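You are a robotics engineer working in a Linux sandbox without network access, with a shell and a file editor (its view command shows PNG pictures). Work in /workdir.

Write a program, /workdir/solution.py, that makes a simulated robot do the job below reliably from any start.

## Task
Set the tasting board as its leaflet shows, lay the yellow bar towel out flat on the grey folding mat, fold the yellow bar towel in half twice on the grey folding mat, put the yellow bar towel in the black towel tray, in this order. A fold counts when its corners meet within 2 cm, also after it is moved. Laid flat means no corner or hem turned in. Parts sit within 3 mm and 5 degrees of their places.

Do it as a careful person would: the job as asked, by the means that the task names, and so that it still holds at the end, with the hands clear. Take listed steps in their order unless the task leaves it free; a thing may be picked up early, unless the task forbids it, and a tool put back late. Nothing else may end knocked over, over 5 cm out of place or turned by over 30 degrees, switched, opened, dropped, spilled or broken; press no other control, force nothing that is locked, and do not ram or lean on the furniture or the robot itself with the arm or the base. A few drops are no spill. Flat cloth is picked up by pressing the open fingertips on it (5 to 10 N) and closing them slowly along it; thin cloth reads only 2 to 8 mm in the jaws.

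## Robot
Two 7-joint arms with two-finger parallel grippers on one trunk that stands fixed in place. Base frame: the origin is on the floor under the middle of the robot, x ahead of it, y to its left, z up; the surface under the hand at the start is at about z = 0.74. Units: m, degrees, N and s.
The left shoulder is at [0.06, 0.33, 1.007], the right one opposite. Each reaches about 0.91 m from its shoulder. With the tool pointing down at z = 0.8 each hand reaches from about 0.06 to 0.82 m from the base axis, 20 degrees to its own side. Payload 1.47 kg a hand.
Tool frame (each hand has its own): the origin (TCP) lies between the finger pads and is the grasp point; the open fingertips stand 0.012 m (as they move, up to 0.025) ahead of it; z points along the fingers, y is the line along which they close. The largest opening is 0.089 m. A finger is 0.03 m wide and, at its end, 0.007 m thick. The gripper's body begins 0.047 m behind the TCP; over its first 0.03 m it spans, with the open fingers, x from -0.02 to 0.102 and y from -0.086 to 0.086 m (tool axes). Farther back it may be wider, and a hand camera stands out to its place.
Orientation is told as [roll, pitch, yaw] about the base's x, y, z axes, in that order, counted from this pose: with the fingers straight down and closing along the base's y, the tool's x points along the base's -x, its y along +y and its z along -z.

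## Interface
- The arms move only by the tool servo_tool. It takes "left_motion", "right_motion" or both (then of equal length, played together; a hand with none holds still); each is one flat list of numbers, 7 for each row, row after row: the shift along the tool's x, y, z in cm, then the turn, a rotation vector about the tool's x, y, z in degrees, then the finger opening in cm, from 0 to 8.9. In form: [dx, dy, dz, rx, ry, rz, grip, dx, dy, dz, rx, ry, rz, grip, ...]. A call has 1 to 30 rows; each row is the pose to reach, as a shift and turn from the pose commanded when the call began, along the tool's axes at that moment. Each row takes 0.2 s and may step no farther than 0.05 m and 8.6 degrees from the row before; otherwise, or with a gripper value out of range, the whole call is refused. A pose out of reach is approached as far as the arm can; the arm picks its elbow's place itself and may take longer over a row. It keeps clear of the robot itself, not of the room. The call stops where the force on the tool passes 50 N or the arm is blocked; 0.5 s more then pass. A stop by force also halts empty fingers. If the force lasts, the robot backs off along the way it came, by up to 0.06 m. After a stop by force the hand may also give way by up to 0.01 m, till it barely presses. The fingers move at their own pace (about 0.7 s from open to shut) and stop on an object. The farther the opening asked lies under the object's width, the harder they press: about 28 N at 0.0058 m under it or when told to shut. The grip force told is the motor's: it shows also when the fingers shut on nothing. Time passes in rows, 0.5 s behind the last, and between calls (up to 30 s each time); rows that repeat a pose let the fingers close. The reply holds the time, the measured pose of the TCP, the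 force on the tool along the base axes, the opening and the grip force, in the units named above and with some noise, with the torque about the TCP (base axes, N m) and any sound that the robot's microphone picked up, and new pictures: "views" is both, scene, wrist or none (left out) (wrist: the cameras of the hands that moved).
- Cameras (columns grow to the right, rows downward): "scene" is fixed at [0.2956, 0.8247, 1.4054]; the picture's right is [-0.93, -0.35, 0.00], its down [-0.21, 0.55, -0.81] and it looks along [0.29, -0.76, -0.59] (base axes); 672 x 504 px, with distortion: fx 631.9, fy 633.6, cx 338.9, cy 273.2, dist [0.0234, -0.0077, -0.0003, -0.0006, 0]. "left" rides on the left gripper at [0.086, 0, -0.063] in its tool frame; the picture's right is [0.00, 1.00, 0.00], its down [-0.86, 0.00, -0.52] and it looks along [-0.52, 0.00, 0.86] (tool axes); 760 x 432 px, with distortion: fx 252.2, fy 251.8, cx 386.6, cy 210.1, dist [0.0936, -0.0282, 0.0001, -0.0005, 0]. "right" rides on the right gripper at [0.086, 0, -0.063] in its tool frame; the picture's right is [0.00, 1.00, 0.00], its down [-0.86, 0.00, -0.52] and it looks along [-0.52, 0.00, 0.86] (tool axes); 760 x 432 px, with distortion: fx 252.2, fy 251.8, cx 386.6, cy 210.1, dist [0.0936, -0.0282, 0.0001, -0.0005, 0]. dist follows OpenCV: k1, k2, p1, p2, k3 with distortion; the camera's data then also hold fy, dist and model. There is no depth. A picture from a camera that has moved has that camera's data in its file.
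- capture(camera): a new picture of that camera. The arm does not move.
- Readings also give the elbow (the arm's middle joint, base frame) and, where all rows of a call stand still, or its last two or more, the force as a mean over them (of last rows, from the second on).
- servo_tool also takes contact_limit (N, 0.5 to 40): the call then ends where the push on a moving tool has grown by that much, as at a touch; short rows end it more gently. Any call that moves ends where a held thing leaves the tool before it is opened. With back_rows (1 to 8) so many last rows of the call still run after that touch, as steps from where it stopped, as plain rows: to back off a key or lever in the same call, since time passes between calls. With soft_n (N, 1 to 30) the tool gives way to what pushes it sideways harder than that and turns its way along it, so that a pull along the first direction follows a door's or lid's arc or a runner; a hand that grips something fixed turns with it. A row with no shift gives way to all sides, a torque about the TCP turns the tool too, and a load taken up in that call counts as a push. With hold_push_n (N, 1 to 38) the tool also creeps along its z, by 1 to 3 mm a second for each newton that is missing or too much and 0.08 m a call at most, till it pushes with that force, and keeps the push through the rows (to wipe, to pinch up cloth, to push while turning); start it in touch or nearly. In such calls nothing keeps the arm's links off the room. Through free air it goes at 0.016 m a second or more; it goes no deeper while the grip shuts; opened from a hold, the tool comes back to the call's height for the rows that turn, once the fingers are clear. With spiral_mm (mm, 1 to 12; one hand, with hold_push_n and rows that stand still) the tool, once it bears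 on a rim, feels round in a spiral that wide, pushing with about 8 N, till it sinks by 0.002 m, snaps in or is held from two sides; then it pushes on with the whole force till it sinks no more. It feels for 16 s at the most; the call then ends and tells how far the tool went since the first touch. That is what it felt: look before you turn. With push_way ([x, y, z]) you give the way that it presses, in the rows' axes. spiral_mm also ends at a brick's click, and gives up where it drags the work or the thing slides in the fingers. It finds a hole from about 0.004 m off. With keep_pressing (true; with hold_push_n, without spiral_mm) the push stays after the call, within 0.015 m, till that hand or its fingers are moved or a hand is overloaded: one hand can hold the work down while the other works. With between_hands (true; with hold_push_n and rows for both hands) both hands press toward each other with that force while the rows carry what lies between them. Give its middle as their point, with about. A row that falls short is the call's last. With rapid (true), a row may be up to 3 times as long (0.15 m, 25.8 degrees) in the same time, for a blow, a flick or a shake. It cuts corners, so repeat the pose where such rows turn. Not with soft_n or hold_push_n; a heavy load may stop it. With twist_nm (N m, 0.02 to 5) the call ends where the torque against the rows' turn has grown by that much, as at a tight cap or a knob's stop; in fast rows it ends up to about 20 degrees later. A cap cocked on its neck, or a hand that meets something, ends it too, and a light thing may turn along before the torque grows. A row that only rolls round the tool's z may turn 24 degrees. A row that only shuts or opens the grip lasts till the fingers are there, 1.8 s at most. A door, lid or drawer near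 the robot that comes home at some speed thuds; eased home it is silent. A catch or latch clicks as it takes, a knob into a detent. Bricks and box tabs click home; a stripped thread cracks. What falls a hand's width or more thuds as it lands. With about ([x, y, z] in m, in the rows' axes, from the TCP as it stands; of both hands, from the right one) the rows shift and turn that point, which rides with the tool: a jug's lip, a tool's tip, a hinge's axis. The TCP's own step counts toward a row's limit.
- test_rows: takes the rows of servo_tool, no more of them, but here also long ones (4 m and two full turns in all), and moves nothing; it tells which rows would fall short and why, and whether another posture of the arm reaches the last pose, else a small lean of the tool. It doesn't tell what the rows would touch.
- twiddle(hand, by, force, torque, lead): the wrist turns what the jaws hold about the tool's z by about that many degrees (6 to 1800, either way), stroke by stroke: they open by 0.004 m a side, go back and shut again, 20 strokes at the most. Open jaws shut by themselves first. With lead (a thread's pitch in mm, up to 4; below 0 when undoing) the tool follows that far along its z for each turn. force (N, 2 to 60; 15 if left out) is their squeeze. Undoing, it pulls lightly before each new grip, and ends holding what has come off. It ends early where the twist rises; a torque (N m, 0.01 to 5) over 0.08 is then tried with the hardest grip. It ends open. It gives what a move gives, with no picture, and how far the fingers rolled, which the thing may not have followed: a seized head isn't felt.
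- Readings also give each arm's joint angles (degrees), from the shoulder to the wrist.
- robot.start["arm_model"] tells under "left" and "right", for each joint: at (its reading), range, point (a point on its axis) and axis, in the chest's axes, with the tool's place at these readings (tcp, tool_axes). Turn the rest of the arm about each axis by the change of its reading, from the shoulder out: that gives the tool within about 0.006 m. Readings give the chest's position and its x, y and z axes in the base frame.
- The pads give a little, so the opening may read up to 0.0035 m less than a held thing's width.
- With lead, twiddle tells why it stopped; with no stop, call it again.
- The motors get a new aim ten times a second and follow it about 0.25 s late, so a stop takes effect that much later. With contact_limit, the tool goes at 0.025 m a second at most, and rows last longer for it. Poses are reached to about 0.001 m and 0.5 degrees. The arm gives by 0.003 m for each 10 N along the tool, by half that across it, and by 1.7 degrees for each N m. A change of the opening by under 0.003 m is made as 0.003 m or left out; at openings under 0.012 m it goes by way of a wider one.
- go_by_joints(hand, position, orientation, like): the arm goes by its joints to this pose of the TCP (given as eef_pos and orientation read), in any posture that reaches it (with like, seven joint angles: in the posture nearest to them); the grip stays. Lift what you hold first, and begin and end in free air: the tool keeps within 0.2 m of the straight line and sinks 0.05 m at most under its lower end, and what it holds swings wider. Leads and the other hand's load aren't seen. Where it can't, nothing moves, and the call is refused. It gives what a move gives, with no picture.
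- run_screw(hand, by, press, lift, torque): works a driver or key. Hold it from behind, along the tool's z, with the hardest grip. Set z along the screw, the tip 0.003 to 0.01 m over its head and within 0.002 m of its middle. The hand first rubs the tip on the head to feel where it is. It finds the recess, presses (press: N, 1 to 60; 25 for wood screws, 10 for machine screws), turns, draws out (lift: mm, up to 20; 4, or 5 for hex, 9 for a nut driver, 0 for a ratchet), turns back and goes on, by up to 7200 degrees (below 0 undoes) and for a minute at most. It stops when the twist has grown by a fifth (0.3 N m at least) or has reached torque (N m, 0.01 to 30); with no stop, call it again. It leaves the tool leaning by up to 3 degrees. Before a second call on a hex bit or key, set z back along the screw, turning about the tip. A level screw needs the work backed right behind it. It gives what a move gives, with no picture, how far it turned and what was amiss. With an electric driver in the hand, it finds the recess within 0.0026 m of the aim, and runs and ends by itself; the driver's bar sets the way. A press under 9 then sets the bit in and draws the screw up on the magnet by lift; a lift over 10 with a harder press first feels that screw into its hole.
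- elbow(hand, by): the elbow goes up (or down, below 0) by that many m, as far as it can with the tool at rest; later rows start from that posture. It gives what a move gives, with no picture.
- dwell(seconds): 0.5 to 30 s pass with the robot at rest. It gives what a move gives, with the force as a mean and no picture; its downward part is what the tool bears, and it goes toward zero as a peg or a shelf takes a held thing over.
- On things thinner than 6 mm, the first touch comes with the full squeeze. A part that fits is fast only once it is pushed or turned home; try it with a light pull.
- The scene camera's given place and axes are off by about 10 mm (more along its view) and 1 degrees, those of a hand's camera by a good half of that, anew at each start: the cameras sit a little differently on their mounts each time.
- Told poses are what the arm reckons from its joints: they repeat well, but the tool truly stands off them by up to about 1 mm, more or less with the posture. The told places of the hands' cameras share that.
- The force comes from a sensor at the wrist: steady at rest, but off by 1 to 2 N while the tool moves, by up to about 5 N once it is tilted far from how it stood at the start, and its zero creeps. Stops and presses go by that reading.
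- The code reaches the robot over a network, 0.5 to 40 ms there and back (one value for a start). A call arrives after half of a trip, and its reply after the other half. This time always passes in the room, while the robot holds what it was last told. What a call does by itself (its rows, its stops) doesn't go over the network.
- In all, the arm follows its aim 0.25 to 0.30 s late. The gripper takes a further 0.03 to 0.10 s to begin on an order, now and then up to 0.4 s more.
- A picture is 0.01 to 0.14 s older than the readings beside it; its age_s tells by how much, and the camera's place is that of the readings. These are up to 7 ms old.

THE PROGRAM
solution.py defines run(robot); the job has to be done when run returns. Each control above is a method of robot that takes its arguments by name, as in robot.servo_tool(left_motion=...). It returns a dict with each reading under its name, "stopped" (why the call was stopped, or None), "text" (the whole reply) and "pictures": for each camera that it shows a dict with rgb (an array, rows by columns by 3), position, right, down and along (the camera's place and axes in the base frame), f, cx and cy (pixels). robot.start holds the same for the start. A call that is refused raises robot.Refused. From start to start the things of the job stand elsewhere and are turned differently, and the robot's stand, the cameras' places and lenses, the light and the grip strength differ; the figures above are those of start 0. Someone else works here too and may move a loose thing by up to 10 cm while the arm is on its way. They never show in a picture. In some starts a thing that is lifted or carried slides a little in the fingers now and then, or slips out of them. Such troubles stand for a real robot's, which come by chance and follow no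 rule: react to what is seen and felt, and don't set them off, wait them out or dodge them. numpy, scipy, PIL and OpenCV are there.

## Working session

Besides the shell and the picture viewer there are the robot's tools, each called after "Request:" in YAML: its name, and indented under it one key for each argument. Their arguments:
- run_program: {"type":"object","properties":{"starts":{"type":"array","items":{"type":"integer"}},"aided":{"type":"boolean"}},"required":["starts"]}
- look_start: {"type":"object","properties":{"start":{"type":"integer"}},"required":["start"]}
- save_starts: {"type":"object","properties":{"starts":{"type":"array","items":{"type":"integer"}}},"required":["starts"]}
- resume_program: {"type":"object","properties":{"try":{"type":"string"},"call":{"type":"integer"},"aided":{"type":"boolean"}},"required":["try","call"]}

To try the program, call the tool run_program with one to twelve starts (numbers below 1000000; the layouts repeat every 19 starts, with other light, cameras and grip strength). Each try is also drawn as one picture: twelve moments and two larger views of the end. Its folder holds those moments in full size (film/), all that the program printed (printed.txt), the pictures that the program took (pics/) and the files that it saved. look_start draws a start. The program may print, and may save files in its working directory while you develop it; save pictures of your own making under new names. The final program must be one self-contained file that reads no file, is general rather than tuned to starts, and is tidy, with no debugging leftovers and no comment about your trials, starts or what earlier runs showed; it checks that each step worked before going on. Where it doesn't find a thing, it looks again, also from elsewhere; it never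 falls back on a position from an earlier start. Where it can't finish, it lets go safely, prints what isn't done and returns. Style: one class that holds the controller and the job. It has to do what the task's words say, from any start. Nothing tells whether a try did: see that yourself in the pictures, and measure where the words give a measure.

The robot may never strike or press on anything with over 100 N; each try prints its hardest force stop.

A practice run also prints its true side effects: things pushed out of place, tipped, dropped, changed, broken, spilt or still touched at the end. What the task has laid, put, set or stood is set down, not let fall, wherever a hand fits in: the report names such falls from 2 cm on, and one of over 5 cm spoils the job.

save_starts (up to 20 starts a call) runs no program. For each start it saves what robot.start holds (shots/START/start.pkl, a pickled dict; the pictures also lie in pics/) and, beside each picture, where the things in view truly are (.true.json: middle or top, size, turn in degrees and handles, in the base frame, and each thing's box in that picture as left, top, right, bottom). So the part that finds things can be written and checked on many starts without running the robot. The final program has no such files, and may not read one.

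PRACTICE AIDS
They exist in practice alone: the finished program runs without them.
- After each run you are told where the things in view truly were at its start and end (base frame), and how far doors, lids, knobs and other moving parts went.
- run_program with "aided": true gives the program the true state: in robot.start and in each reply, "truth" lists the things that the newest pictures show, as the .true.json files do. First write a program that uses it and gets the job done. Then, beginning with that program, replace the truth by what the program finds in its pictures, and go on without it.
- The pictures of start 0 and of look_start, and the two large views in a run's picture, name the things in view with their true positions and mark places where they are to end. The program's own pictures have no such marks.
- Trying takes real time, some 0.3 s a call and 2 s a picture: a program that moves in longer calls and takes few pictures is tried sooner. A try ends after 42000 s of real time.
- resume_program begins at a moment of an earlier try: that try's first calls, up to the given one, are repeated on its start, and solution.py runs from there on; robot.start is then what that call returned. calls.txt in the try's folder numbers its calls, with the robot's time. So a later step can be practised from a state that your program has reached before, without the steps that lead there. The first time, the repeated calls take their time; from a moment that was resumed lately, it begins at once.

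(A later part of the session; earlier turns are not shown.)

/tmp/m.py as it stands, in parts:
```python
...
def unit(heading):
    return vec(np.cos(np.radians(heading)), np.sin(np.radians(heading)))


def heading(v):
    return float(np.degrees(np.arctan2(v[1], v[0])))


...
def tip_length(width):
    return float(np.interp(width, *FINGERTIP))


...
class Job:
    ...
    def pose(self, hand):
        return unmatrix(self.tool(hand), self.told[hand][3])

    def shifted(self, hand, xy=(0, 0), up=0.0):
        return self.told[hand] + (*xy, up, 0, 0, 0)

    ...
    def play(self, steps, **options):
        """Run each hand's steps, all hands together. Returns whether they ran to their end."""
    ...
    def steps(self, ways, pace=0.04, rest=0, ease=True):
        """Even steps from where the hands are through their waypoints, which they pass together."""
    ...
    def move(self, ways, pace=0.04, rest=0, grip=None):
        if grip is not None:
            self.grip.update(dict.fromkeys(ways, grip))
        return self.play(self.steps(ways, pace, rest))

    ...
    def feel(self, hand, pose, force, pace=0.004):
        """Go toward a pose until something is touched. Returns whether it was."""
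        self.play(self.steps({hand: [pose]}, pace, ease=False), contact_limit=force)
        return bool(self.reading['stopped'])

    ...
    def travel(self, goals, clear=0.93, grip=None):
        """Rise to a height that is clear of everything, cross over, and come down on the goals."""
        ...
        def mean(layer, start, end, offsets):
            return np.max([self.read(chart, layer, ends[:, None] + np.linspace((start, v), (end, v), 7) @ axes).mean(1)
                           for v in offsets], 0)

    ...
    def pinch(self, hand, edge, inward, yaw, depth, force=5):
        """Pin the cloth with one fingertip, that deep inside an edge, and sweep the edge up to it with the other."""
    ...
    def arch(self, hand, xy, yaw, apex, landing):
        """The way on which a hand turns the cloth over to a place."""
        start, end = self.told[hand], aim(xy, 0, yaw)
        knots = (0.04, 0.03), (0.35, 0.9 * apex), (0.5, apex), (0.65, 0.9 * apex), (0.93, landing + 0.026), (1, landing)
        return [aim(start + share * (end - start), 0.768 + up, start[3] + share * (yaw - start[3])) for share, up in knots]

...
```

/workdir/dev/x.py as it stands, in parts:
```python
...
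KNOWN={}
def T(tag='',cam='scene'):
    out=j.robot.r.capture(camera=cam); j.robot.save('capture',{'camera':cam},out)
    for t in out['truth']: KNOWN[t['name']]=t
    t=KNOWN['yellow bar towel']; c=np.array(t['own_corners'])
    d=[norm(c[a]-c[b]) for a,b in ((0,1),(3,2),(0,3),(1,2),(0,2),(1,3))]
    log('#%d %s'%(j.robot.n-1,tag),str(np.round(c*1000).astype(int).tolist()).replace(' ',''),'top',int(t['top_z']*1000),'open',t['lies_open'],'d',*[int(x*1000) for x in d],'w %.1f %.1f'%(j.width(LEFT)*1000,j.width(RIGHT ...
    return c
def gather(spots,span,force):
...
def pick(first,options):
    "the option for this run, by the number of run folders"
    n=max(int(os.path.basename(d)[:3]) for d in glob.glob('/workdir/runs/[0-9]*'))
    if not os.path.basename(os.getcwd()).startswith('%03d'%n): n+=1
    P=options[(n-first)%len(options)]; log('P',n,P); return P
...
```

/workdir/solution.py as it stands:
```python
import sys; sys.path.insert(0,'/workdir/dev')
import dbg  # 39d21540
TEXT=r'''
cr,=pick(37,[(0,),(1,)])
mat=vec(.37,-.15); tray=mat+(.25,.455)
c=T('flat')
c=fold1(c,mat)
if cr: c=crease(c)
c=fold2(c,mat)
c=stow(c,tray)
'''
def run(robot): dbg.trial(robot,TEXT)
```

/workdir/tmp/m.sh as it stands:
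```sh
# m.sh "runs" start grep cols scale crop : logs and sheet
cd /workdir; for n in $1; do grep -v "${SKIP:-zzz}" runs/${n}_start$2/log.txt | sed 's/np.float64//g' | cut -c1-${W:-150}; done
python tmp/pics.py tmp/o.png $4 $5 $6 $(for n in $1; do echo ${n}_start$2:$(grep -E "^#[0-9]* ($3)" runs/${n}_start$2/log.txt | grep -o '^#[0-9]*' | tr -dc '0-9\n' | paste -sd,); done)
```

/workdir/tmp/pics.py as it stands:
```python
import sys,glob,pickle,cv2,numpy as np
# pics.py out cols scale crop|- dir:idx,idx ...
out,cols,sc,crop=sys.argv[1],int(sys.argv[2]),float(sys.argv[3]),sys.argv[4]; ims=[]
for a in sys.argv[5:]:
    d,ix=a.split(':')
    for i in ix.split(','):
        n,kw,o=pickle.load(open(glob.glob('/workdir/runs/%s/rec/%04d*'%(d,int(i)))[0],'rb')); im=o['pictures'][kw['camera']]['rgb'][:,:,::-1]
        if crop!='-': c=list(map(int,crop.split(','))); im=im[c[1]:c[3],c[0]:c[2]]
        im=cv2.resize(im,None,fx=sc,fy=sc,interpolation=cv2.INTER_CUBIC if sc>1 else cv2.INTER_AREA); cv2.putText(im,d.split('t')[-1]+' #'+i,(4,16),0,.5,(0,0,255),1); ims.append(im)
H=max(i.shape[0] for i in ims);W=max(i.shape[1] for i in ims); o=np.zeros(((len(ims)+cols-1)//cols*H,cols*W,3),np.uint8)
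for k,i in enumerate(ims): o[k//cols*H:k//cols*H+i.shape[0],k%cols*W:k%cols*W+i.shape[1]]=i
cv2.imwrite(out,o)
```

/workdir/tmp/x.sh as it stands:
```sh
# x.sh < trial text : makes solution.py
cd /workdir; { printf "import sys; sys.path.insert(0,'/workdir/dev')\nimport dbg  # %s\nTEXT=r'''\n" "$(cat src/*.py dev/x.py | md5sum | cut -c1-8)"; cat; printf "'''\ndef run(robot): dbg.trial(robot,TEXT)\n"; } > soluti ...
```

View /workdir/tmp/o.png

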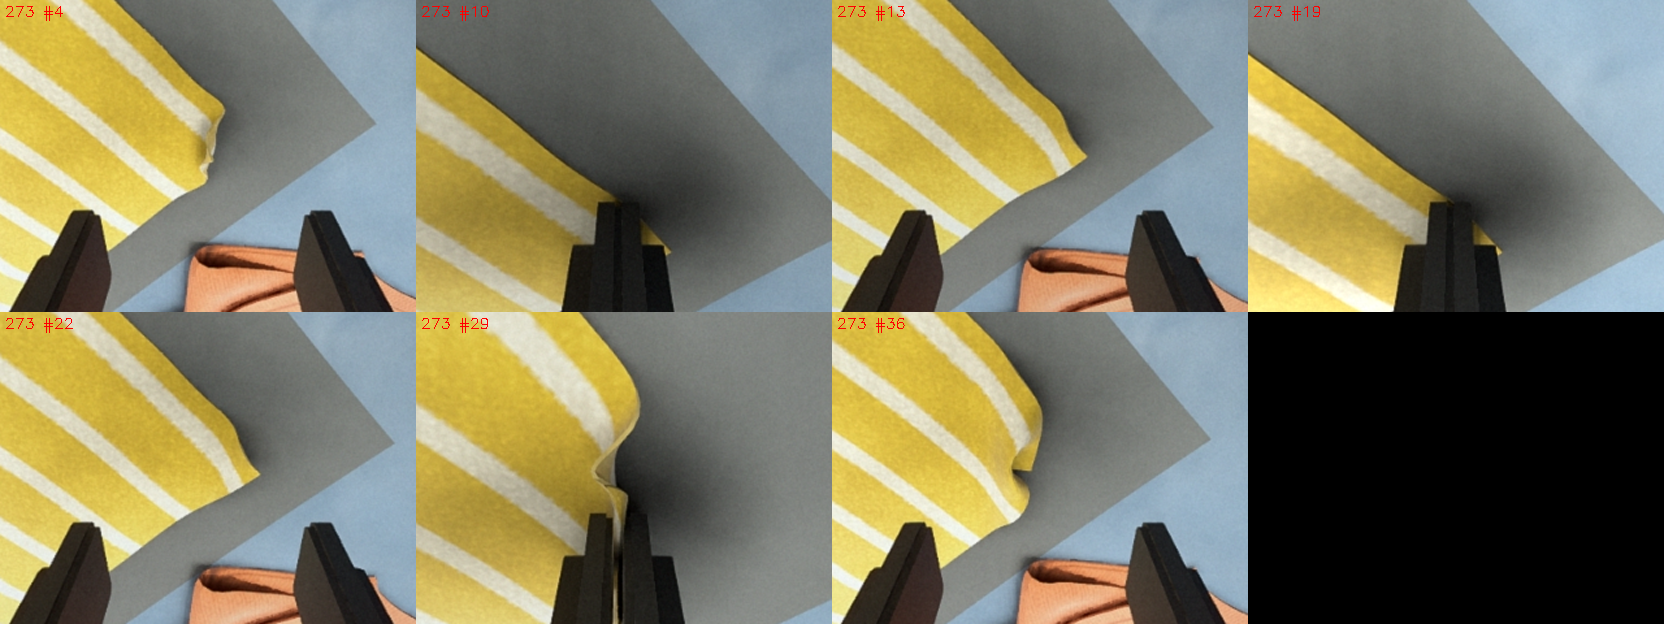

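```bash
cd /workdir; cat >> dev/x.py <<'E'
AWAY={LEFT:aim((.22,.62),1.0,200),RIGHT:REST[RIGHT]}
def ends(c):
    o=np.argsort(c[:,1]); r=c[o[:2],:2].mean(0); l=c[o[2:],:2].mean(0); way=heading(l-r); return l,r,way,unit(way),unit(way+90)
def letgo(hands,w=.035):
    j.move({h:[j.told[h]] for h in hands},grip=w,rest=4)
    j.move({h:[j.shifted(h,up=.08)] for h in hands},pace=.02)
def fold1(c,mat,span=.05,force=6,off=0.,lean=0,inset=.022):
    l,r,way,u,n=ends(c)
    sp={LEFT:(l-inset*u+off*n,way),RIGHT:(r+inset*u+off*n,way-180)}
    j.travel({h:aim(sp[h][0],.86,sp[h][1]) for h in HANDS},clear=.93)
    gather(sp,span,force)
    h=.136-span/2; mid=(l+r)/2; half=norm(l-r)/2-inset
    def st(hand,a,up,le=0): return aim((mat[0]-a,mid[1]+SIDE[hand]*half),.766+up,90*SIDE[hand],(le,0))
    j.move({k:[j.shifted(k,up=h+.01),st(k,-.11,h+.035)] for k in HANDS},pace=.02,rest=3)
    T('hang1')
    j.move({k:[st(k,-.10,h+.025),st(k,0,h-.02),st(k,.085,.03,lean),st(k,.11,.005,lean)] for k in HANDS},pace=.02,rest=1)
    letgo(HANDS,.03)
    j.travel(AWAY)
    return T('fold1')
def crease(c,inset=.118,force=6):
    l,r,way,u,n=ends(c)
    for k in (.045,.105,.165):
        sp={LEFT:l-k*u+inset*n,RIGHT:r+(.21-k)*u+inset*n}
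        j.travel({h:aim(sp[h],.80,way+90 if h==LEFT else way-270) for h in HANDS},clear=.8 if k>.05 else .93,grip=.022)
        for h in HANDS: j.feel(h,aim(sp[h],.75,j.told[h][3]),force)
        j.move({h:[j.shifted(h,up=.04)] for h in HANDS},pace=.02)
    j.travel(AWAY)
    return T('creased')
def fold2(c,mat,inset=.06,span=.056,force=8,off=0.,lean=0,sg=1):
    l,r,way,u,n=ends(c)
    m=(l+r)/2+inset*n+off*u; yaw=way-270
    j.travel({RIGHT:aim(m,.86,yaw)},clear=.9)
    gather({RIGHT:(m,yaw)},span,force)
    h=.205-span/2
    def st(a,up,le=0): return aim((mat[0]-.02,mat[1]+sg*a),.766+up,-180,(0,-le*sg))
    j.go(RIGHT,j.shifted(RIGHT,up=h+.02),st(-.19,h+.045),pace=.02,rest=3)
    T('hang2')
    j.go(RIGHT,st(-.18,h+.035),st(-.03,h-.02),st(.11,.035,lean),st(.14,.008,lean),pace=.02,rest=1)
    T('laid2')
    letgo([RIGHT])
    j.travel(AWAY)
    return T('fold2')
def stow(c,tray,depth=.052,force=8,sg=1,lean=0):
    cen=np.array(KNOWN['yellow bar towel']['centre'][:2]); k=np.array(KNOWN['yellow bar towel']['corners'])[:,:2]
    k=k[np.argsort(k[:,1])]; edge=k[2:].mean(0); way=heading(k[:2].mean(0)-edge)
    yaw=way+(270 if sg>0 else 90)
    j.travel({LEFT:aim(edge,.88,yaw)})
    j.pinch(LEFT,edge,way,yaw,depth,force)
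    T('pinched3')
    h=.18
    def st(a,up,le=0): return aim((tray[0],tray[1]+sg*a),.766+up,180,(0,-le*sg))
    j.go(LEFT,j.shifted(LEFT,.05*unit(way),.08),j.shifted(LEFT,.1*unit(way),h+.03),j.shifted(LEFT,.1*unit(way),h+.12),aim((tray[0]-.1,tray[1]-sg*.2),.766+h+.12,180),st(-.2,h+.04),pace=.02,rest=3)
    T('hang3')
    j.go(LEFT,st(-.15,h+.015),st(-.04,h-.035),st(.055,.04,lean),st(.08,.014,lean),pace=.02,rest=1)
    T('laid3')
    letgo([LEFT])
    j.travel(AWAY)
    return T('tray')
E
grep -n '' runs/036_start273/calls.txt | sed -n '236,242p'
sh tmp/x.sh <<'E'
cr,=pick(37,[(0,),(1,)])
mat=vec(.37,-.15); tray=mat+(.25,.455)
c=T('flat')
c=fold1(c,mat)
if cr: c=crease(c)
c=fold2(c,mat)
c=stow(c,tray)
E
```

```text
236:236 388.7 s capture
237:237 390.5 s servo_tool
238:238 392.2 s servo_tool
239:239 392.2 s capture
240:240 394.0 s servo_tool
241:241 395.9 s servo_tool
242:242 398.6 s servo_tool
```

Request:
resume_program:
  try: "036_start273"
  call: 239
  aided: true

```text
start 273: the program ran to its end; ended at 494 s after 42 calls; force stops 0; side effects: none; picture: runs/037_start273/film.png
truly, at the start (base frame, m): tasting board middle [0.421, 0.279, 0.752], turned -91.0 degrees; orange tasting cup middle [0.309, 0.239, 0.766], turned 108.0 degrees; orange name sign middle [0.333, 0.335, 0.78], turned -93.0 degrees; green tasting cup middle [0.313, 0.411, 0.766], turned 69.0 degrees; green name sign middle [0.232, 0.25, 0.78], turned 50.0 degrees; purple tasting cup middle [0.257, 0.324, 0.766], turned 100.0 degrees; purple name sign middle [0.232, 0.141, 0.78], turned 171.0 degrees; cocoa shaker middle [0.306, 0.132, 0.769], turned -51.0 degrees; yellow bar towel middle [0.601, -0.068, 0.744], its own corners [[0.566, 0.121, 0.741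], [0.628, -0.02, 0.743], [0.617, -0.151, 0.744], [0.56, 0.055, 0.742]], 44% lying open; grey folding mat top [0.37, -0.15, 0.74], turned 90.0 degrees; black towel tray inside top [0.62, 0.305, 0.744], turned 90.0 degrees; black towel tray middle [0.62, 0.305, 0.752], turned -90.0 degrees
truly, at the end (base frame, m): tasting board middle [0.421, 0.279, 0.752], turned -91.0 degrees; orange tasting cup middle [0.404, 0.368, 0.778], turned -142.0 degrees; orange name sign middle [0.459, 0.368, 0.789], turned -91.0 degrees; green tasting cup middle [0.403, 0.303, 0.778], turned -42.0 degrees; green name sign middle [0.458, 0.301, 0.789], turned -91.0 degrees; purple tasting cup middle [0.403, 0.237, 0.778], turned 9.0 degrees; purple name sign middle [0.457, 0.235, 0.789], turned 89.0 degrees; cocoa shaker middle [0.448, 0.174, 0.781], turned -102.0 degrees; yellow bar towel middle [0.613, 0.314, 0.753], its own corners [[0.571, 0.18, 0.759], [0.695, 0.251, 0.759], [0.72, 0.284, 0.774], [0.58, 0.177, 0.745]], 30% lying open; grey folding mat top [0.37, -0.15, 0.74], turned 90.0 degrees; black towel tray inside top [0.62, 0.305, 0.744], turned 90.0 degrees; orange t-shirt middle [0.36, -0.555, 0.749], its own corners (two of the hem, then the upper outer ends) [[0.388, -0.539, 0.748], [0.466, -0.461, 0.755], [0.44, -0.779, 0.741], [0.461, -0.488, 0.748]], the middle of its top edge [0.484, -0.524, 0.742], 46% lying open; short post middle [0.475, 0.775, 0.779], turned 90.0 degrees; valve rod middle [0.55, 0.75, 0.781], turned -90.0 degrees; valve stand middle [0.55, 0.75, 0.753], turned 90.0 degrees
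```

Request:
resume_program:
  try: "036_start273"
  call: 239
  aided: true

```text
start 273: the program ran to its end; ended at 536 s after 56 calls; force stops 0; side effects: none; picture: runs/038_start273/film.png
truly, at the start (base frame, m): tasting board middle [0.421, 0.279, 0.752], turned -91.0 degrees; orange tasting cup middle [0.309, 0.239, 0.766], turned 108.0 degrees; orange name sign middle [0.333, 0.335, 0.78], turned -93.0 degrees; green tasting cup middle [0.313, 0.411, 0.766], turned 69.0 degrees; green name sign middle [0.232, 0.25, 0.78], turned 50.0 degrees; purple tasting cup middle [0.257, 0.324, 0.766], turned 100.0 degrees; purple name sign middle [0.232, 0.141, 0.78], turned 171.0 degrees; cocoa shaker middle [0.306, 0.132, 0.769], turned -51.0 degrees; yellow bar towel middle [0.601, -0.068, 0.744], its own corners [[0.566, 0.121, 0.741], [0.628, -0.02, 0.743], [0.617, -0.151, 0.744], [0.56, 0.055, 0.742]], 44% lying open; grey folding mat top [0.37, -0.15, 0.74], turned 90.0 degrees; black towel tray inside top [0.62, 0.305, 0.744], turned 90.0 degrees; black towel tray middle [0.62, 0.305, 0.752], turned -90.0 degrees
truly, at the end (base frame, m): tasting board middle [0.421, 0.279, 0.752], turned -91.0 degrees; orange tasting cup middle [0.404, 0.368, 0.778], turned -142.0 degrees; orange name sign middle [0.459, 0.368, 0.789], turned -91.0 degrees; green tasting cup middle [0.403, 0.303, 0.778], turned -42.0 degrees; green name sign middle [0.458, 0.301, 0.789], turned -91.0 degrees; purple tasting cup middle [0.403, 0.237, 0.778], turned 9.0 degrees; purple name sign middle [0.457, 0.235, 0.789], turned 89.0 degrees; cocoa shaker middle [0.448, 0.174, 0.781], turned -102.0 degrees; yellow bar towel middle [0.605, 0.304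, 0.755], its own corners [[0.626, 0.175, 0.766], [0.664, 0.238, 0.745], [0.706, 0.3, 0.745], [0.56, 0.191, 0.745]], 32% lying open; grey folding mat top [0.37, -0.15, 0.74], turned 90.0 degrees; black towel tray inside top [0.62, 0.305, 0.744], turned 90.0 degrees; orange t-shirt middle [0.36, -0.555, 0.749], its own corners (two of the hem, then the upper outer ends) [[0.388, -0.539, 0.748], [0.466, -0.461, 0.755], [0.44, -0.779, 0.741], [0.461, -0.488, 0.748]], the middle of its top edge [0.484, -0.524, 0.742], 46% lying open; short post middle [0.475, 0.775, 0.779], turned 90.0 degrees; valve rod middle [0.55, 0.75, 0.781], turned -90.0 degrees; valve stand middle [0.55, 0.75, 0.753], turned 90.0 degrees
```

```bash
cd /workdir; sh tmp/m.sh "037 038" 273 'fold1|hang2|fold2|hang3|tray' 5 0.8 130,80,600,460
```

```text
P 37 (0,)
#1 flat [[225,-356,741],[489,-359,749],[494,47,743],[227,54,742]] top 750 open 1.0 d 264 267 410 406 484 489 w 88.7 60.1
  gather {'left': (1.0), 'right': (1.1)} {'left': 2.5, 'right': 2.8}
#9 hang1 [[473,-359,770],[501,-354,768],[490,49,772],[478,51,767]] top 903 open 0.11 d 28 13 410 403 408 405 w 2.5 2.8
#14 fold1 [[372,-360,743],[379,-355,751],[373,49,752],[375,52,746]] top 759 open 0.52 d 11 7 412 404 409 407 w 30.4 30.1
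  gather {'right': (1.8)} {'right': 9.9}
#21 hang2 [[306,-354,741],[389,-369,785],[399,-328,777],[306,-313,741]] top 984 open 0.12 d 95 100 40 42 103 109 w 30.4 9.9
#23 laid2 [[285,-249,747],[406,-193,752],[429,-180,741],[271,-198,741]] top 776 open 0.31 d 133 159 53 28 159 135 w 30.4 9.9
#27 fold2 [[285,-249,747],[406,-194,752],[429,-180,741],[271,-198,741]] top 775 open 0.32 d 133 159 53 29 159 135 w 30.4 34.7
  t474 pinch left up 3.01 w 4.7
#33 pinched3 [[291,-253,747],[413,-194,752],[433,-180,741],[276,-202,741]] top 786 open 0.27 d 135 158 53 26 159 137 w 4.7 34.7
#34 !! ['left hand out of reach, approached as far as the arm can: row 10 (row 10: joint 1 at its end (1 is at the shoulder); short by 0.008 m and 0.0
#35 hang3 [[303,-221,745],[385,-174,763],[435,-149,779],[288,-174,741]] top 930 open 0.12 d 96 153 49 58 154 99 w 4.7 34.7
#38 laid3 [[572,182,759],[694,254,759],[720,286,774],[580,179,745]] top 795 open 0.26 d 141 178 16 43 181 137 w 4.7 34.7
#42 tray [[571,180,759],[695,251,759],[720,284,774],[580,177,745]] top 784 open 0.3 d 142 178 16 44 182 137 w 34.7 34.7
P 38 (1,)
#1 flat [[225,-356,741],[489,-359,749],[494,47,743],[227,54,742]] top 750 open 1.0 d 264 267 410 406 484 489 w 88.7 60.1
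  gather {'left': (1.0), 'right': (1.0)} {'left': 2.8, 'right': 2.8}
#9 hang1 [[475,-360,771],[502,-355,769],[489,49,773],[478,51,768]] top 904 open 0.12 d 27 12 411 404 409 406 w 2.8 2.8
#14 fold1 [[373,-361,743],[379,-356,751],[373,49,753],[376,52,747]] top 758 open 0.51 d 11 7 413 405 410 408 w 29.5 30.1
#28 creased [[368,-353,743],[374,-346,751],[354,51,752],[357,55,747]] top 756 open 0.51 d 12 7 408 397 404 401 w 21.7 22.0
  gather {'right': (2.0)} {'right': 9.3}
#35 hang2 [[327,-348,741],[392,-371,775],[420,-342,780],[316,-265,741]] top 981 open 0.1 d 76 135 83 40 101 134 w 21.7 9.3
#37 laid2 [[331,-249,741],[398,-197,747],[419,-189,741],[304,-184,751]] top 773 open 0.29 d 85 115 71 23 106 94 w 21.7 9.3
#41 fold2 [[331,-251,741],[399,-197,744],[419,-189,741],[304,-185,750]] top 778 open 0.31 d 86 115 71 21 107 95 w 21.7 35.3
  t516 pinch left up 1.91 w 4.7
#47 pinched3 [[327,-254,741],[397,-200,743],[417,-192,741],[305,-184,745]] top 786 open 0.26 d 88 112 73 21 109 93 w 4.7 35.3
#48 !! ['left hand out of reach, approached as far as the arm can: row 11 (row 11: joint 1 at its end (1 is at the shoulder); short by 0.021 m and 0.0
#49 hang3 [[352,-224,741],[378,-149,748],[428,-127,763],[292,-151,755]] top 933 open 0.13 d 79 138 95 56 125 86 w 4.7 35.3
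#52 laid3 [[626,175,766],[664,238,745],[706,300,745],[560,191,745]] top 801 open 0.29 d 76 182 71 74 149 114 w 4.7 35.3
#56 tray [[626,175,766],[664,238,745],[706,300,745],[560,191,745]] top 797 open 0.32 d 76 182 71 74 149 114 w 34.7 35.3
```

View /workdir/tmp/o.png

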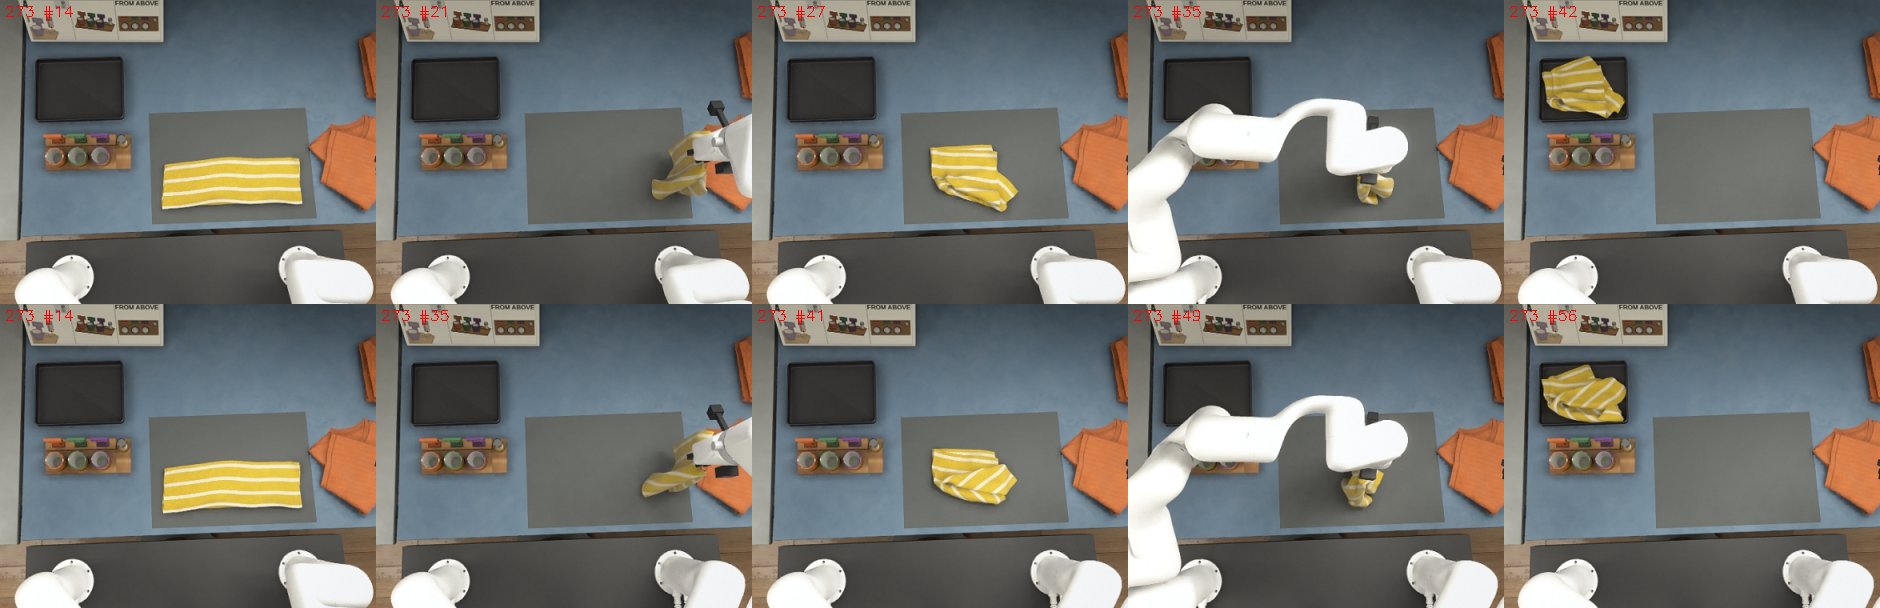

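```bash
cd /workdir; cat >> dev/x.py <<'E'
def ungather(hand,span,force=4):
    j.feel(hand,j.shifted(hand,up=-.03),2)
    j.play({hand:[(j.told[hand].copy(),w) for w in (*np.linspace(.013,span,int(span/.007)),span)]},hold_push_n=force)
    j.go(hand,j.shifted(hand,up=.04),pace=.02)
E
sed -n '252,255p' runs/037_start273/calls.txt
sh tmp/x.sh <<'E'
inset,span,force,skew=pick(39,[(.06,.056,8,0),(.06,.056,8,15),(.105,.056,8,0)])
c=T('fold1')
for off in (0,.035,-.04,.07,-.075,.018,-.021,.052,-.058,0):
    l,r,way,u,n=ends(c)
    m=(l+r)/2+inset*n+off*u; yaw=way-270+skew
    j.travel({RIGHT:aim(m,.83,yaw)},clear=.8)
    gather({RIGHT:(m,yaw)},span,force)
    j.go(RIGHT,j.shifted(RIGHT,up=.06),pace=.02,rest=1)
    T('up',RIGHT)
    j.go(RIGHT,j.shifted(RIGHT,up=-.055),pace=.02)
    ungather(RIGHT,span)
    l2,r2,*_=ends(T('mid',RIGHT))
    # stretch out again with both hands
    sp={LEFT:l2-.03*u+.03*n,RIGHT:r2+.03*u+.03*n}; gap=(.412-norm(l2-r2))/2
    j.travel({h:aim(sp[h],.80,way+180 if h==LEFT else way-180) for h in HANDS},clear=.86,grip=0)
    for h in HANDS: j.feel(h,aim(sp[h],.75,j.told[h][3]),2)
    j.play(j.steps({h:[j.shifted(h,SIDE[h]*gap*u)] for h in HANDS},pace=.008),hold_push_n=4)
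    j.move({h:[j.shifted(h,up=.1)] for h in HANDS})
    j.go(LEFT,aim((.3,.25),.95,180))
    c=T('back')
E
```

```text
252 430.1 s servo_tool
253 430.1 s capture
254 433.5 s servo_tool
255 435.0 s servo_tool
```

Request:
resume_program:
  try: "037_start273"
  call: 253
  aided: true

```text
start 273: the program ran to its end; ended at 845 s after 191 calls; force stops 0; side effects: none; picture: runs/039_start273/film.png
truly, at the start (base frame, m): tasting board middle [0.421, 0.279, 0.752], turned -91.0 degrees; orange tasting cup middle [0.309, 0.239, 0.766], turned 108.0 degrees; orange name sign middle [0.333, 0.335, 0.78], turned -93.0 degrees; green tasting cup middle [0.313, 0.411, 0.766], turned 69.0 degrees; green name sign middle [0.232, 0.25, 0.78], turned 50.0 degrees; purple tasting cup middle [0.257, 0.324, 0.766], turned 100.0 degrees; purple name sign middle [0.232, 0.141, 0.78], turned 171.0 degrees; cocoa shaker middle [0.306, 0.132, 0.769], turned -51.0 degrees; yellow bar towel middle [0.601, -0.068, 0.744], its own corners [[0.566, 0.121, 0.741], [0.628, -0.02, 0.743], [0.617, -0.151, 0.744], [0.56, 0.055, 0.742]], 44% lying open; grey folding mat top [0.37, -0.15, 0.74], turned 90.0 degrees; black towel tray inside top [0.62, 0.305, 0.744], turned 90.0 degrees; black towel tray middle [0.62, 0.305, 0.752], turned -90.0 degrees
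truly, at the end (base frame, m): tasting board middle [0.421, 0.279, 0.752], turned -91.0 degrees; orange tasting cup middle [0.404, 0.368, 0.778], turned -142.0 degrees; orange name sign middle [0.459, 0.368, 0.789], turned -91.0 degrees; green tasting cup middle [0.403, 0.303, 0.778], turned -42.0 degrees; green name sign middle [0.458, 0.301, 0.789], turned -91.0 degrees; purple tasting cup middle [0.403, 0.237, 0.778], turned 9.0 degrees; purple name sign middle [0.457, 0.235, 0.789], turned 89.0 degrees; cocoa shaker middle [0.448, 0.174, 0.781], turned -102.0 degrees; yellow bar towel middle [0.319, -0.184, 0.743], its own corners [[0.337, -0.411, 0.743], [0.347, -0.386, 0.752], [0.412, 0.005, 0.755], [0.42, -0.006, 0.746]], 52% lying open; grey folding mat top [0.37, -0.15, 0.74], turned 90.0 degrees; black towel tray inside top [0.62, 0.305, 0.744], turned 90.0 degrees; orange t-shirt middle [0.36, -0.555, 0.749], its own corners (two of the hem, then the upper outer ends) [[0.388, -0.539, 0.748], [0.466, -0.461, 0.755], [0.44, -0.779, 0.741], [0.461, -0.488, 0.748]], the middle of its top edge [0.484, -0.524, 0.742], 46% lying open; black towel tray middle [0.62, 0.305, 0.752], turned -90.0 degrees
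```

```bash
cd /workdir; SKIP='mid\|gather' sh tmp/m.sh "039" 273 'up' 5 0.75 130,0,630,432 | sed 's/\[\[.*\]\]//'
```

```text
P 39 (0.06, 0.056, 8, 0)
#1 fold1  top 759 open 0.52 d 11 7 412 404 409 407 w 30.4 30.1
#8 up  top 831 open 0.4 d 14 7 322 310 319 313 w 30.4 8.7
#20 back  top 758 open 0.52 d 13 7 414 404 412 406 w 0.0 0.0
#27 up  top 834 open 0.37 d 13 7 298 287 296 289 w 0.0 3.1
#39 back  top 760 open 0.51 d 12 8 413 406 414 405 w 0.0 0.0
#46 up  top 830 open 0.43 d 47 9 361 318 362 317 w 0.0 9.9
#58 back  top 758 open 0.51 d 38 12 413 386 420 379 w 0.0 0.0
#65 up  top 826 open 0.43 d 38 7 358 318 352 324 w 0.0 10.5
#77 back  top 756 open 0.51 d 29 7 415 389 414 389 w 0.0 0.0
#84 up  top 842 open 0.4 d 21 7 310 290 309 291 w 0.0 3.1
#96 back  top 757 open 0.51 d 20 10 414 400 418 396 w 0.0 0.0
#103 up  top 829 open 0.4 d 20 10 325 309 328 307 w 0.0 8.7
#115 back  top 757 open 0.51 d 16 11 414 402 416 400 w 0.0 0.0
#122 up  top 832 open 0.4 d 28 10 319 296 322 292 w 0.0 3.1
#134 back  top 756 open 0.51 d 23 11 414 396 418 392 w 0.0 0.0
#141 up  top 841 open 0.38 d 23 11 308 290 312 286 w 0.0 5.6
#153 back  top 758 open 0.51 d 21 12 414 400 419 395 w 0.0 0.0
#160 up  top 833 open 0.44 d 49 11 359 316 364 311 w 0.0 10.5
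#172 back  top 757 open 0.52 d 37 17 413 388 425 377 w 0.0 0.0
#179 up  top 831 open 0.41 d 37 11 323 291 328 287 w 0.0 5.9
#191 back  top 756 open 0.52 d 28 16 413 396 422 386 w 0.0 0.0
```

View /workdir/tmp/o.png

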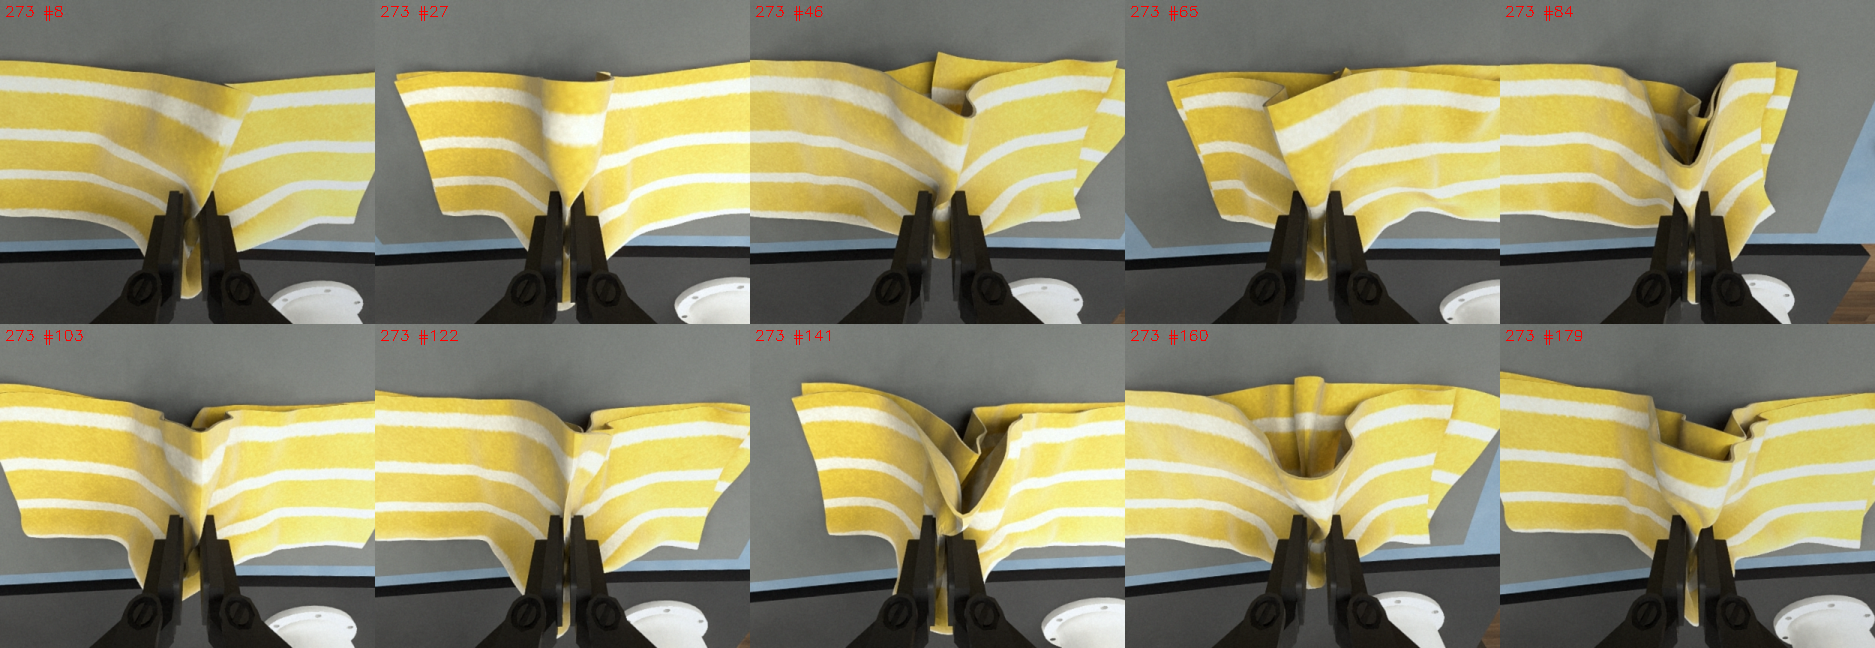

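```bash
cd /workdir; cat >> dev/x.py <<'E'
def iron(hand,at,way,yaw,stroke=.06,force=5,hover=.012,back=.04):
    "closed fingers slide up to 'at', press, and the leading one irons outward"
    u=unit(way); F=lambda d,up,w=0:aim(at+d*u,TABLE+tip_length(w)+up,yaw)
    j.go(hand,F(-back,.06),grip=0,rest=2)
    j.go(hand,F(-back,hover),pace=.02); j.go(hand,F(0,hover),pace=.01)
    j.feel(hand,F(0,-.01),2); up=j.pose(hand)[2]-F(0,0)[2]
    ws=0,*np.linspace(.013,stroke,int(stroke/.008)),stroke
    j.play({hand:[(F(w/2,up,w),w) for w in ws]},hold_push_n=force)
    j.go(hand,j.shifted(hand,up=.06),pace=.02)
    log('  iron up %.1f'%(up*1000))
def flip2(c,inset=.06,depth=.048,force=7,apex=.12,delta=0,cam=RIGHT):
    l,r,way,u,n=ends(c)
    o=np.argsort(c[:,1]); r=r-u*((r-c[o[0],:2])@u)*0.5
    edge=r+inset*n; yaw=way-270
    j.travel({RIGHT:aim(edge,.86,yaw)},clear=.9)
    j.pinch(RIGHT,edge,way,yaw,depth,force)
    T('pinched2',cam)
    at=l+inset*n-(depth-delta)*u
    j.go(RIGHT,*j.arch(RIGHT,at,yaw,apex,.014),pace=.02)
    j.feel(RIGHT,j.shifted(RIGHT,up=-.03),2.5)
    T('laid2',cam)
    p=j.told[RIGHT].copy()
    j.play({RIGHT:[(p+(*(w/2*u),0,0,0,0),w) for w in (.013,.025,.037,.05,.05)]})
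    T('opened2',cam)
    j.go(RIGHT,j.shifted(RIGHT,-.012*u,.004),j.shifted(RIGHT,-.018*u,.06),pace=.015)
    T('free2',cam)
    iron(RIGHT,at-.008*u,way,yaw)
    T('ironed2',cam)
    j.travel(AWAY)
    return T('fold2')
def stow2(c,tray,inset=.055,depth=.06,force=8):
    k=np.array(KNOWN['yellow bar towel']['corners'])[:,:2]
    k=k[np.argsort(k[:,1])]; way=heading(k[:2].mean(0)-k[2:].mean(0)); u=unit(way)
    edge=c[:,:2].mean(0)-inset*unit(way+90); edge=edge+u*((c[:,:2]-edge)@u).min()
    yaw=way+270
    j.travel({LEFT:aim(edge,.88,yaw)})
    j.pinch(LEFT,edge,way,yaw,depth,force)
    T('pinched3',LEFT)
    h=.205-depth
    def st(a,up): return aim((tray[0],tray[1]+a),.766+up,180)
    j.go(LEFT,j.shifted(LEFT,.02*u,.06),j.shifted(LEFT,.03*u,h+.04),j.shifted(LEFT,.0*u,h+.12),aim((tray[0]-.1,tray[1]-.2),.766+h+.12,180),st(-.18,h+.05),pace=.02,rest=3)
    T('hang3')
    j.go(LEFT,st(-.14,h+.02),st(-.06,h-.03),st(.025,.04),st(.05,.018),pace=.02,rest=1)
    T('laid3',LEFT)
    p=j.told[LEFT].copy()
    j.play({LEFT:[(p+(0,w/2,0,0,0,0),w) for w in (.013,.025,.037,.05,.06,.06,.06)]})
    j.go(LEFT,j.shifted(LEFT,up=.08),pace=.02)
    T('free3',LEFT)
    j.travel(AWAY)
    return T('tray')
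E
sh tmp/x.sh <<'E'
mat=vec(.37,-.15); tray=mat+(.25,.455)
c=T('fold1')
c=flip2(c)
c=stow2(c,tray)
E
```

```text
(no output)
```

Request:
resume_program:
  try: "037_start273"
  call: 253
  aided: true

```text
start 273: the program ran to its end; ended at 501 s after 39 calls; force stops 0; side effects: none; picture: runs/040_start273/film.png
truly, at the start (base frame, m): tasting board middle [0.421, 0.279, 0.752], turned -91.0 degrees; orange tasting cup middle [0.309, 0.239, 0.766], turned 108.0 degrees; orange name sign middle [0.333, 0.335, 0.78], turned -93.0 degrees; green tasting cup middle [0.313, 0.411, 0.766], turned 69.0 degrees; green name sign middle [0.232, 0.25, 0.78], turned 50.0 degrees; purple tasting cup middle [0.257, 0.324, 0.766], turned 100.0 degrees; purple name sign middle [0.232, 0.141, 0.78], turned 171.0 degrees; cocoa shaker middle [0.306, 0.132, 0.769], turned -51.0 degrees; yellow bar towel middle [0.601, -0.068, 0.744], its own corners [[0.566, 0.121, 0.741], [0.628, -0.02, 0.743], [0.617, -0.151, 0.744], [0.56, 0.055, 0.742]], 44% lying open; grey folding mat top [0.37, -0.15, 0.74], turned 90.0 degrees; black towel tray inside top [0.62, 0.305, 0.744], turned 90.0 degrees; black towel tray middle [0.62, 0.305, 0.752], turned -90.0 degrees
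truly, at the end (base frame, m): tasting board middle [0.421, 0.279, 0.752], turned -91.0 degrees; orange tasting cup middle [0.404, 0.368, 0.778], turned -142.0 degrees; orange name sign middle [0.459, 0.368, 0.789], turned -91.0 degrees; green tasting cup middle [0.403, 0.303, 0.778], turned -42.0 degrees; green name sign middle [0.458, 0.301, 0.789], turned -91.0 degrees; purple tasting cup middle [0.403, 0.237, 0.778], turned 9.0 degrees; purple name sign middle [0.457, 0.235, 0.789], turned 89.0 degrees; cocoa shaker middle [0.448, 0.174, 0.781], turned -102.0 degrees; yellow bar towel middle [0.614, 0.295, 0.751], its own corners [[0.672, 0.396, 0.756], [0.671, 0.397, 0.745], [0.681, 0.383, 0.746], [0.679, 0.382, 0.745]], 25% lying open; grey folding mat top [0.37, -0.15, 0.74], turned 90.0 degrees; black towel tray inside top [0.62, 0.305, 0.744], turned 90.0 degrees; orange t-shirt middle [0.36, -0.555, 0.749], its own corners (two of the hem, then the upper outer ends) [[0.388, -0.539, 0.748], [0.466, -0.461, 0.755], [0.44, -0.779, 0.741], [0.461, -0.488, 0.748]], the middle of its top edge [0.484, -0.524, 0.742], 46% lying open; short post middle [0.475, 0.775, 0.779], turned 90.0 degrees; valve rod middle [0.55, 0.75, 0.781], turned -90.0 degrees; valve stand middle [0.55, 0.75, 0.753], turned 90.0 degrees
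```

```bash
cd /workdir; sh tmp/m.sh "040" 273 'pinched|laid|opened|free|ironed' 4 0.9 130,0,630,400
```

```text
#1 fold1 [[372,-360,743],[379,-355,751],[373,49,752],[375,52,746]] top 759 open 0.52 d 11 7 412 404 409 407 w 30.4 30.1
  t440 pinch right up 1.85 w 4.3
#7 pinched2 [[355,-337,742],[356,-337,780],[373,39,752],[375,43,747]] top 783 open 0.47 d 38 6 380 377 376 381 w 30.4 4.3
#10 laid2 [[350,-25,750],[354,-19,786],[377,38,752],[379,42,746]] top 786 open 0.25 d 36 7 73 70 68 77 w 30.4 4.7
#12 opened2 [[367,48,757],[369,59,742],[379,40,743],[380,42,741]] top 773 open 0.26 d 18 3 21 21 20 20 w 30.4 49.6
#14 free2 [[367,48,757],[369,59,742],[379,40,743],[380,42,741]] top 773 open 0.26 d 18 3 21 21 20 20 w 30.4 49.6
  iron up 3.5
#21 ironed2 [[368,79,756],[370,85,741],[378,66,743],[380,67,741]] top 772 open 0.26 d 16 3 22 20 20 20 w 30.4 59.5
#23 fold2 [[368,79,756],[370,85,741],[378,66,743],[380,67,741]] top 772 open 0.26 d 16 3 22 20 20 20 w 30.4 59.5
  t480 pinch left up 3.084 w 7.7
#29 pinched3 [[373,3,788],[363,48,743],[376,40,749],[375,41,745]] top 791 open 0.22 d 64 4 57 16 53 14 w 7.7 59.5
#32 hang3 [[670,102,975],[663,147,930],[675,137,935],[674,138,932]] top 981 open 0.07 d 64 3 56 16 53 14 w 7.7 59.5
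#34 laid3 [[668,329,798],[664,376,753],[676,367,759],[675,368,754]] top 802 open 0.22 d 65 5 59 16 55 13 w 7.7 59.5
#37 free3 [[672,396,756],[671,397,745],[681,383,746],[679,382,745]] top 775 open 0.25 d 11 2 19 17 18 17 w 59.5 59.5
#39 tray [[672,396,756],[671,397,745],[681,383,746],[679,382,745]] top 775 open 0.25 d 11 2 19 17 18 17 w 59.5 59.5
```

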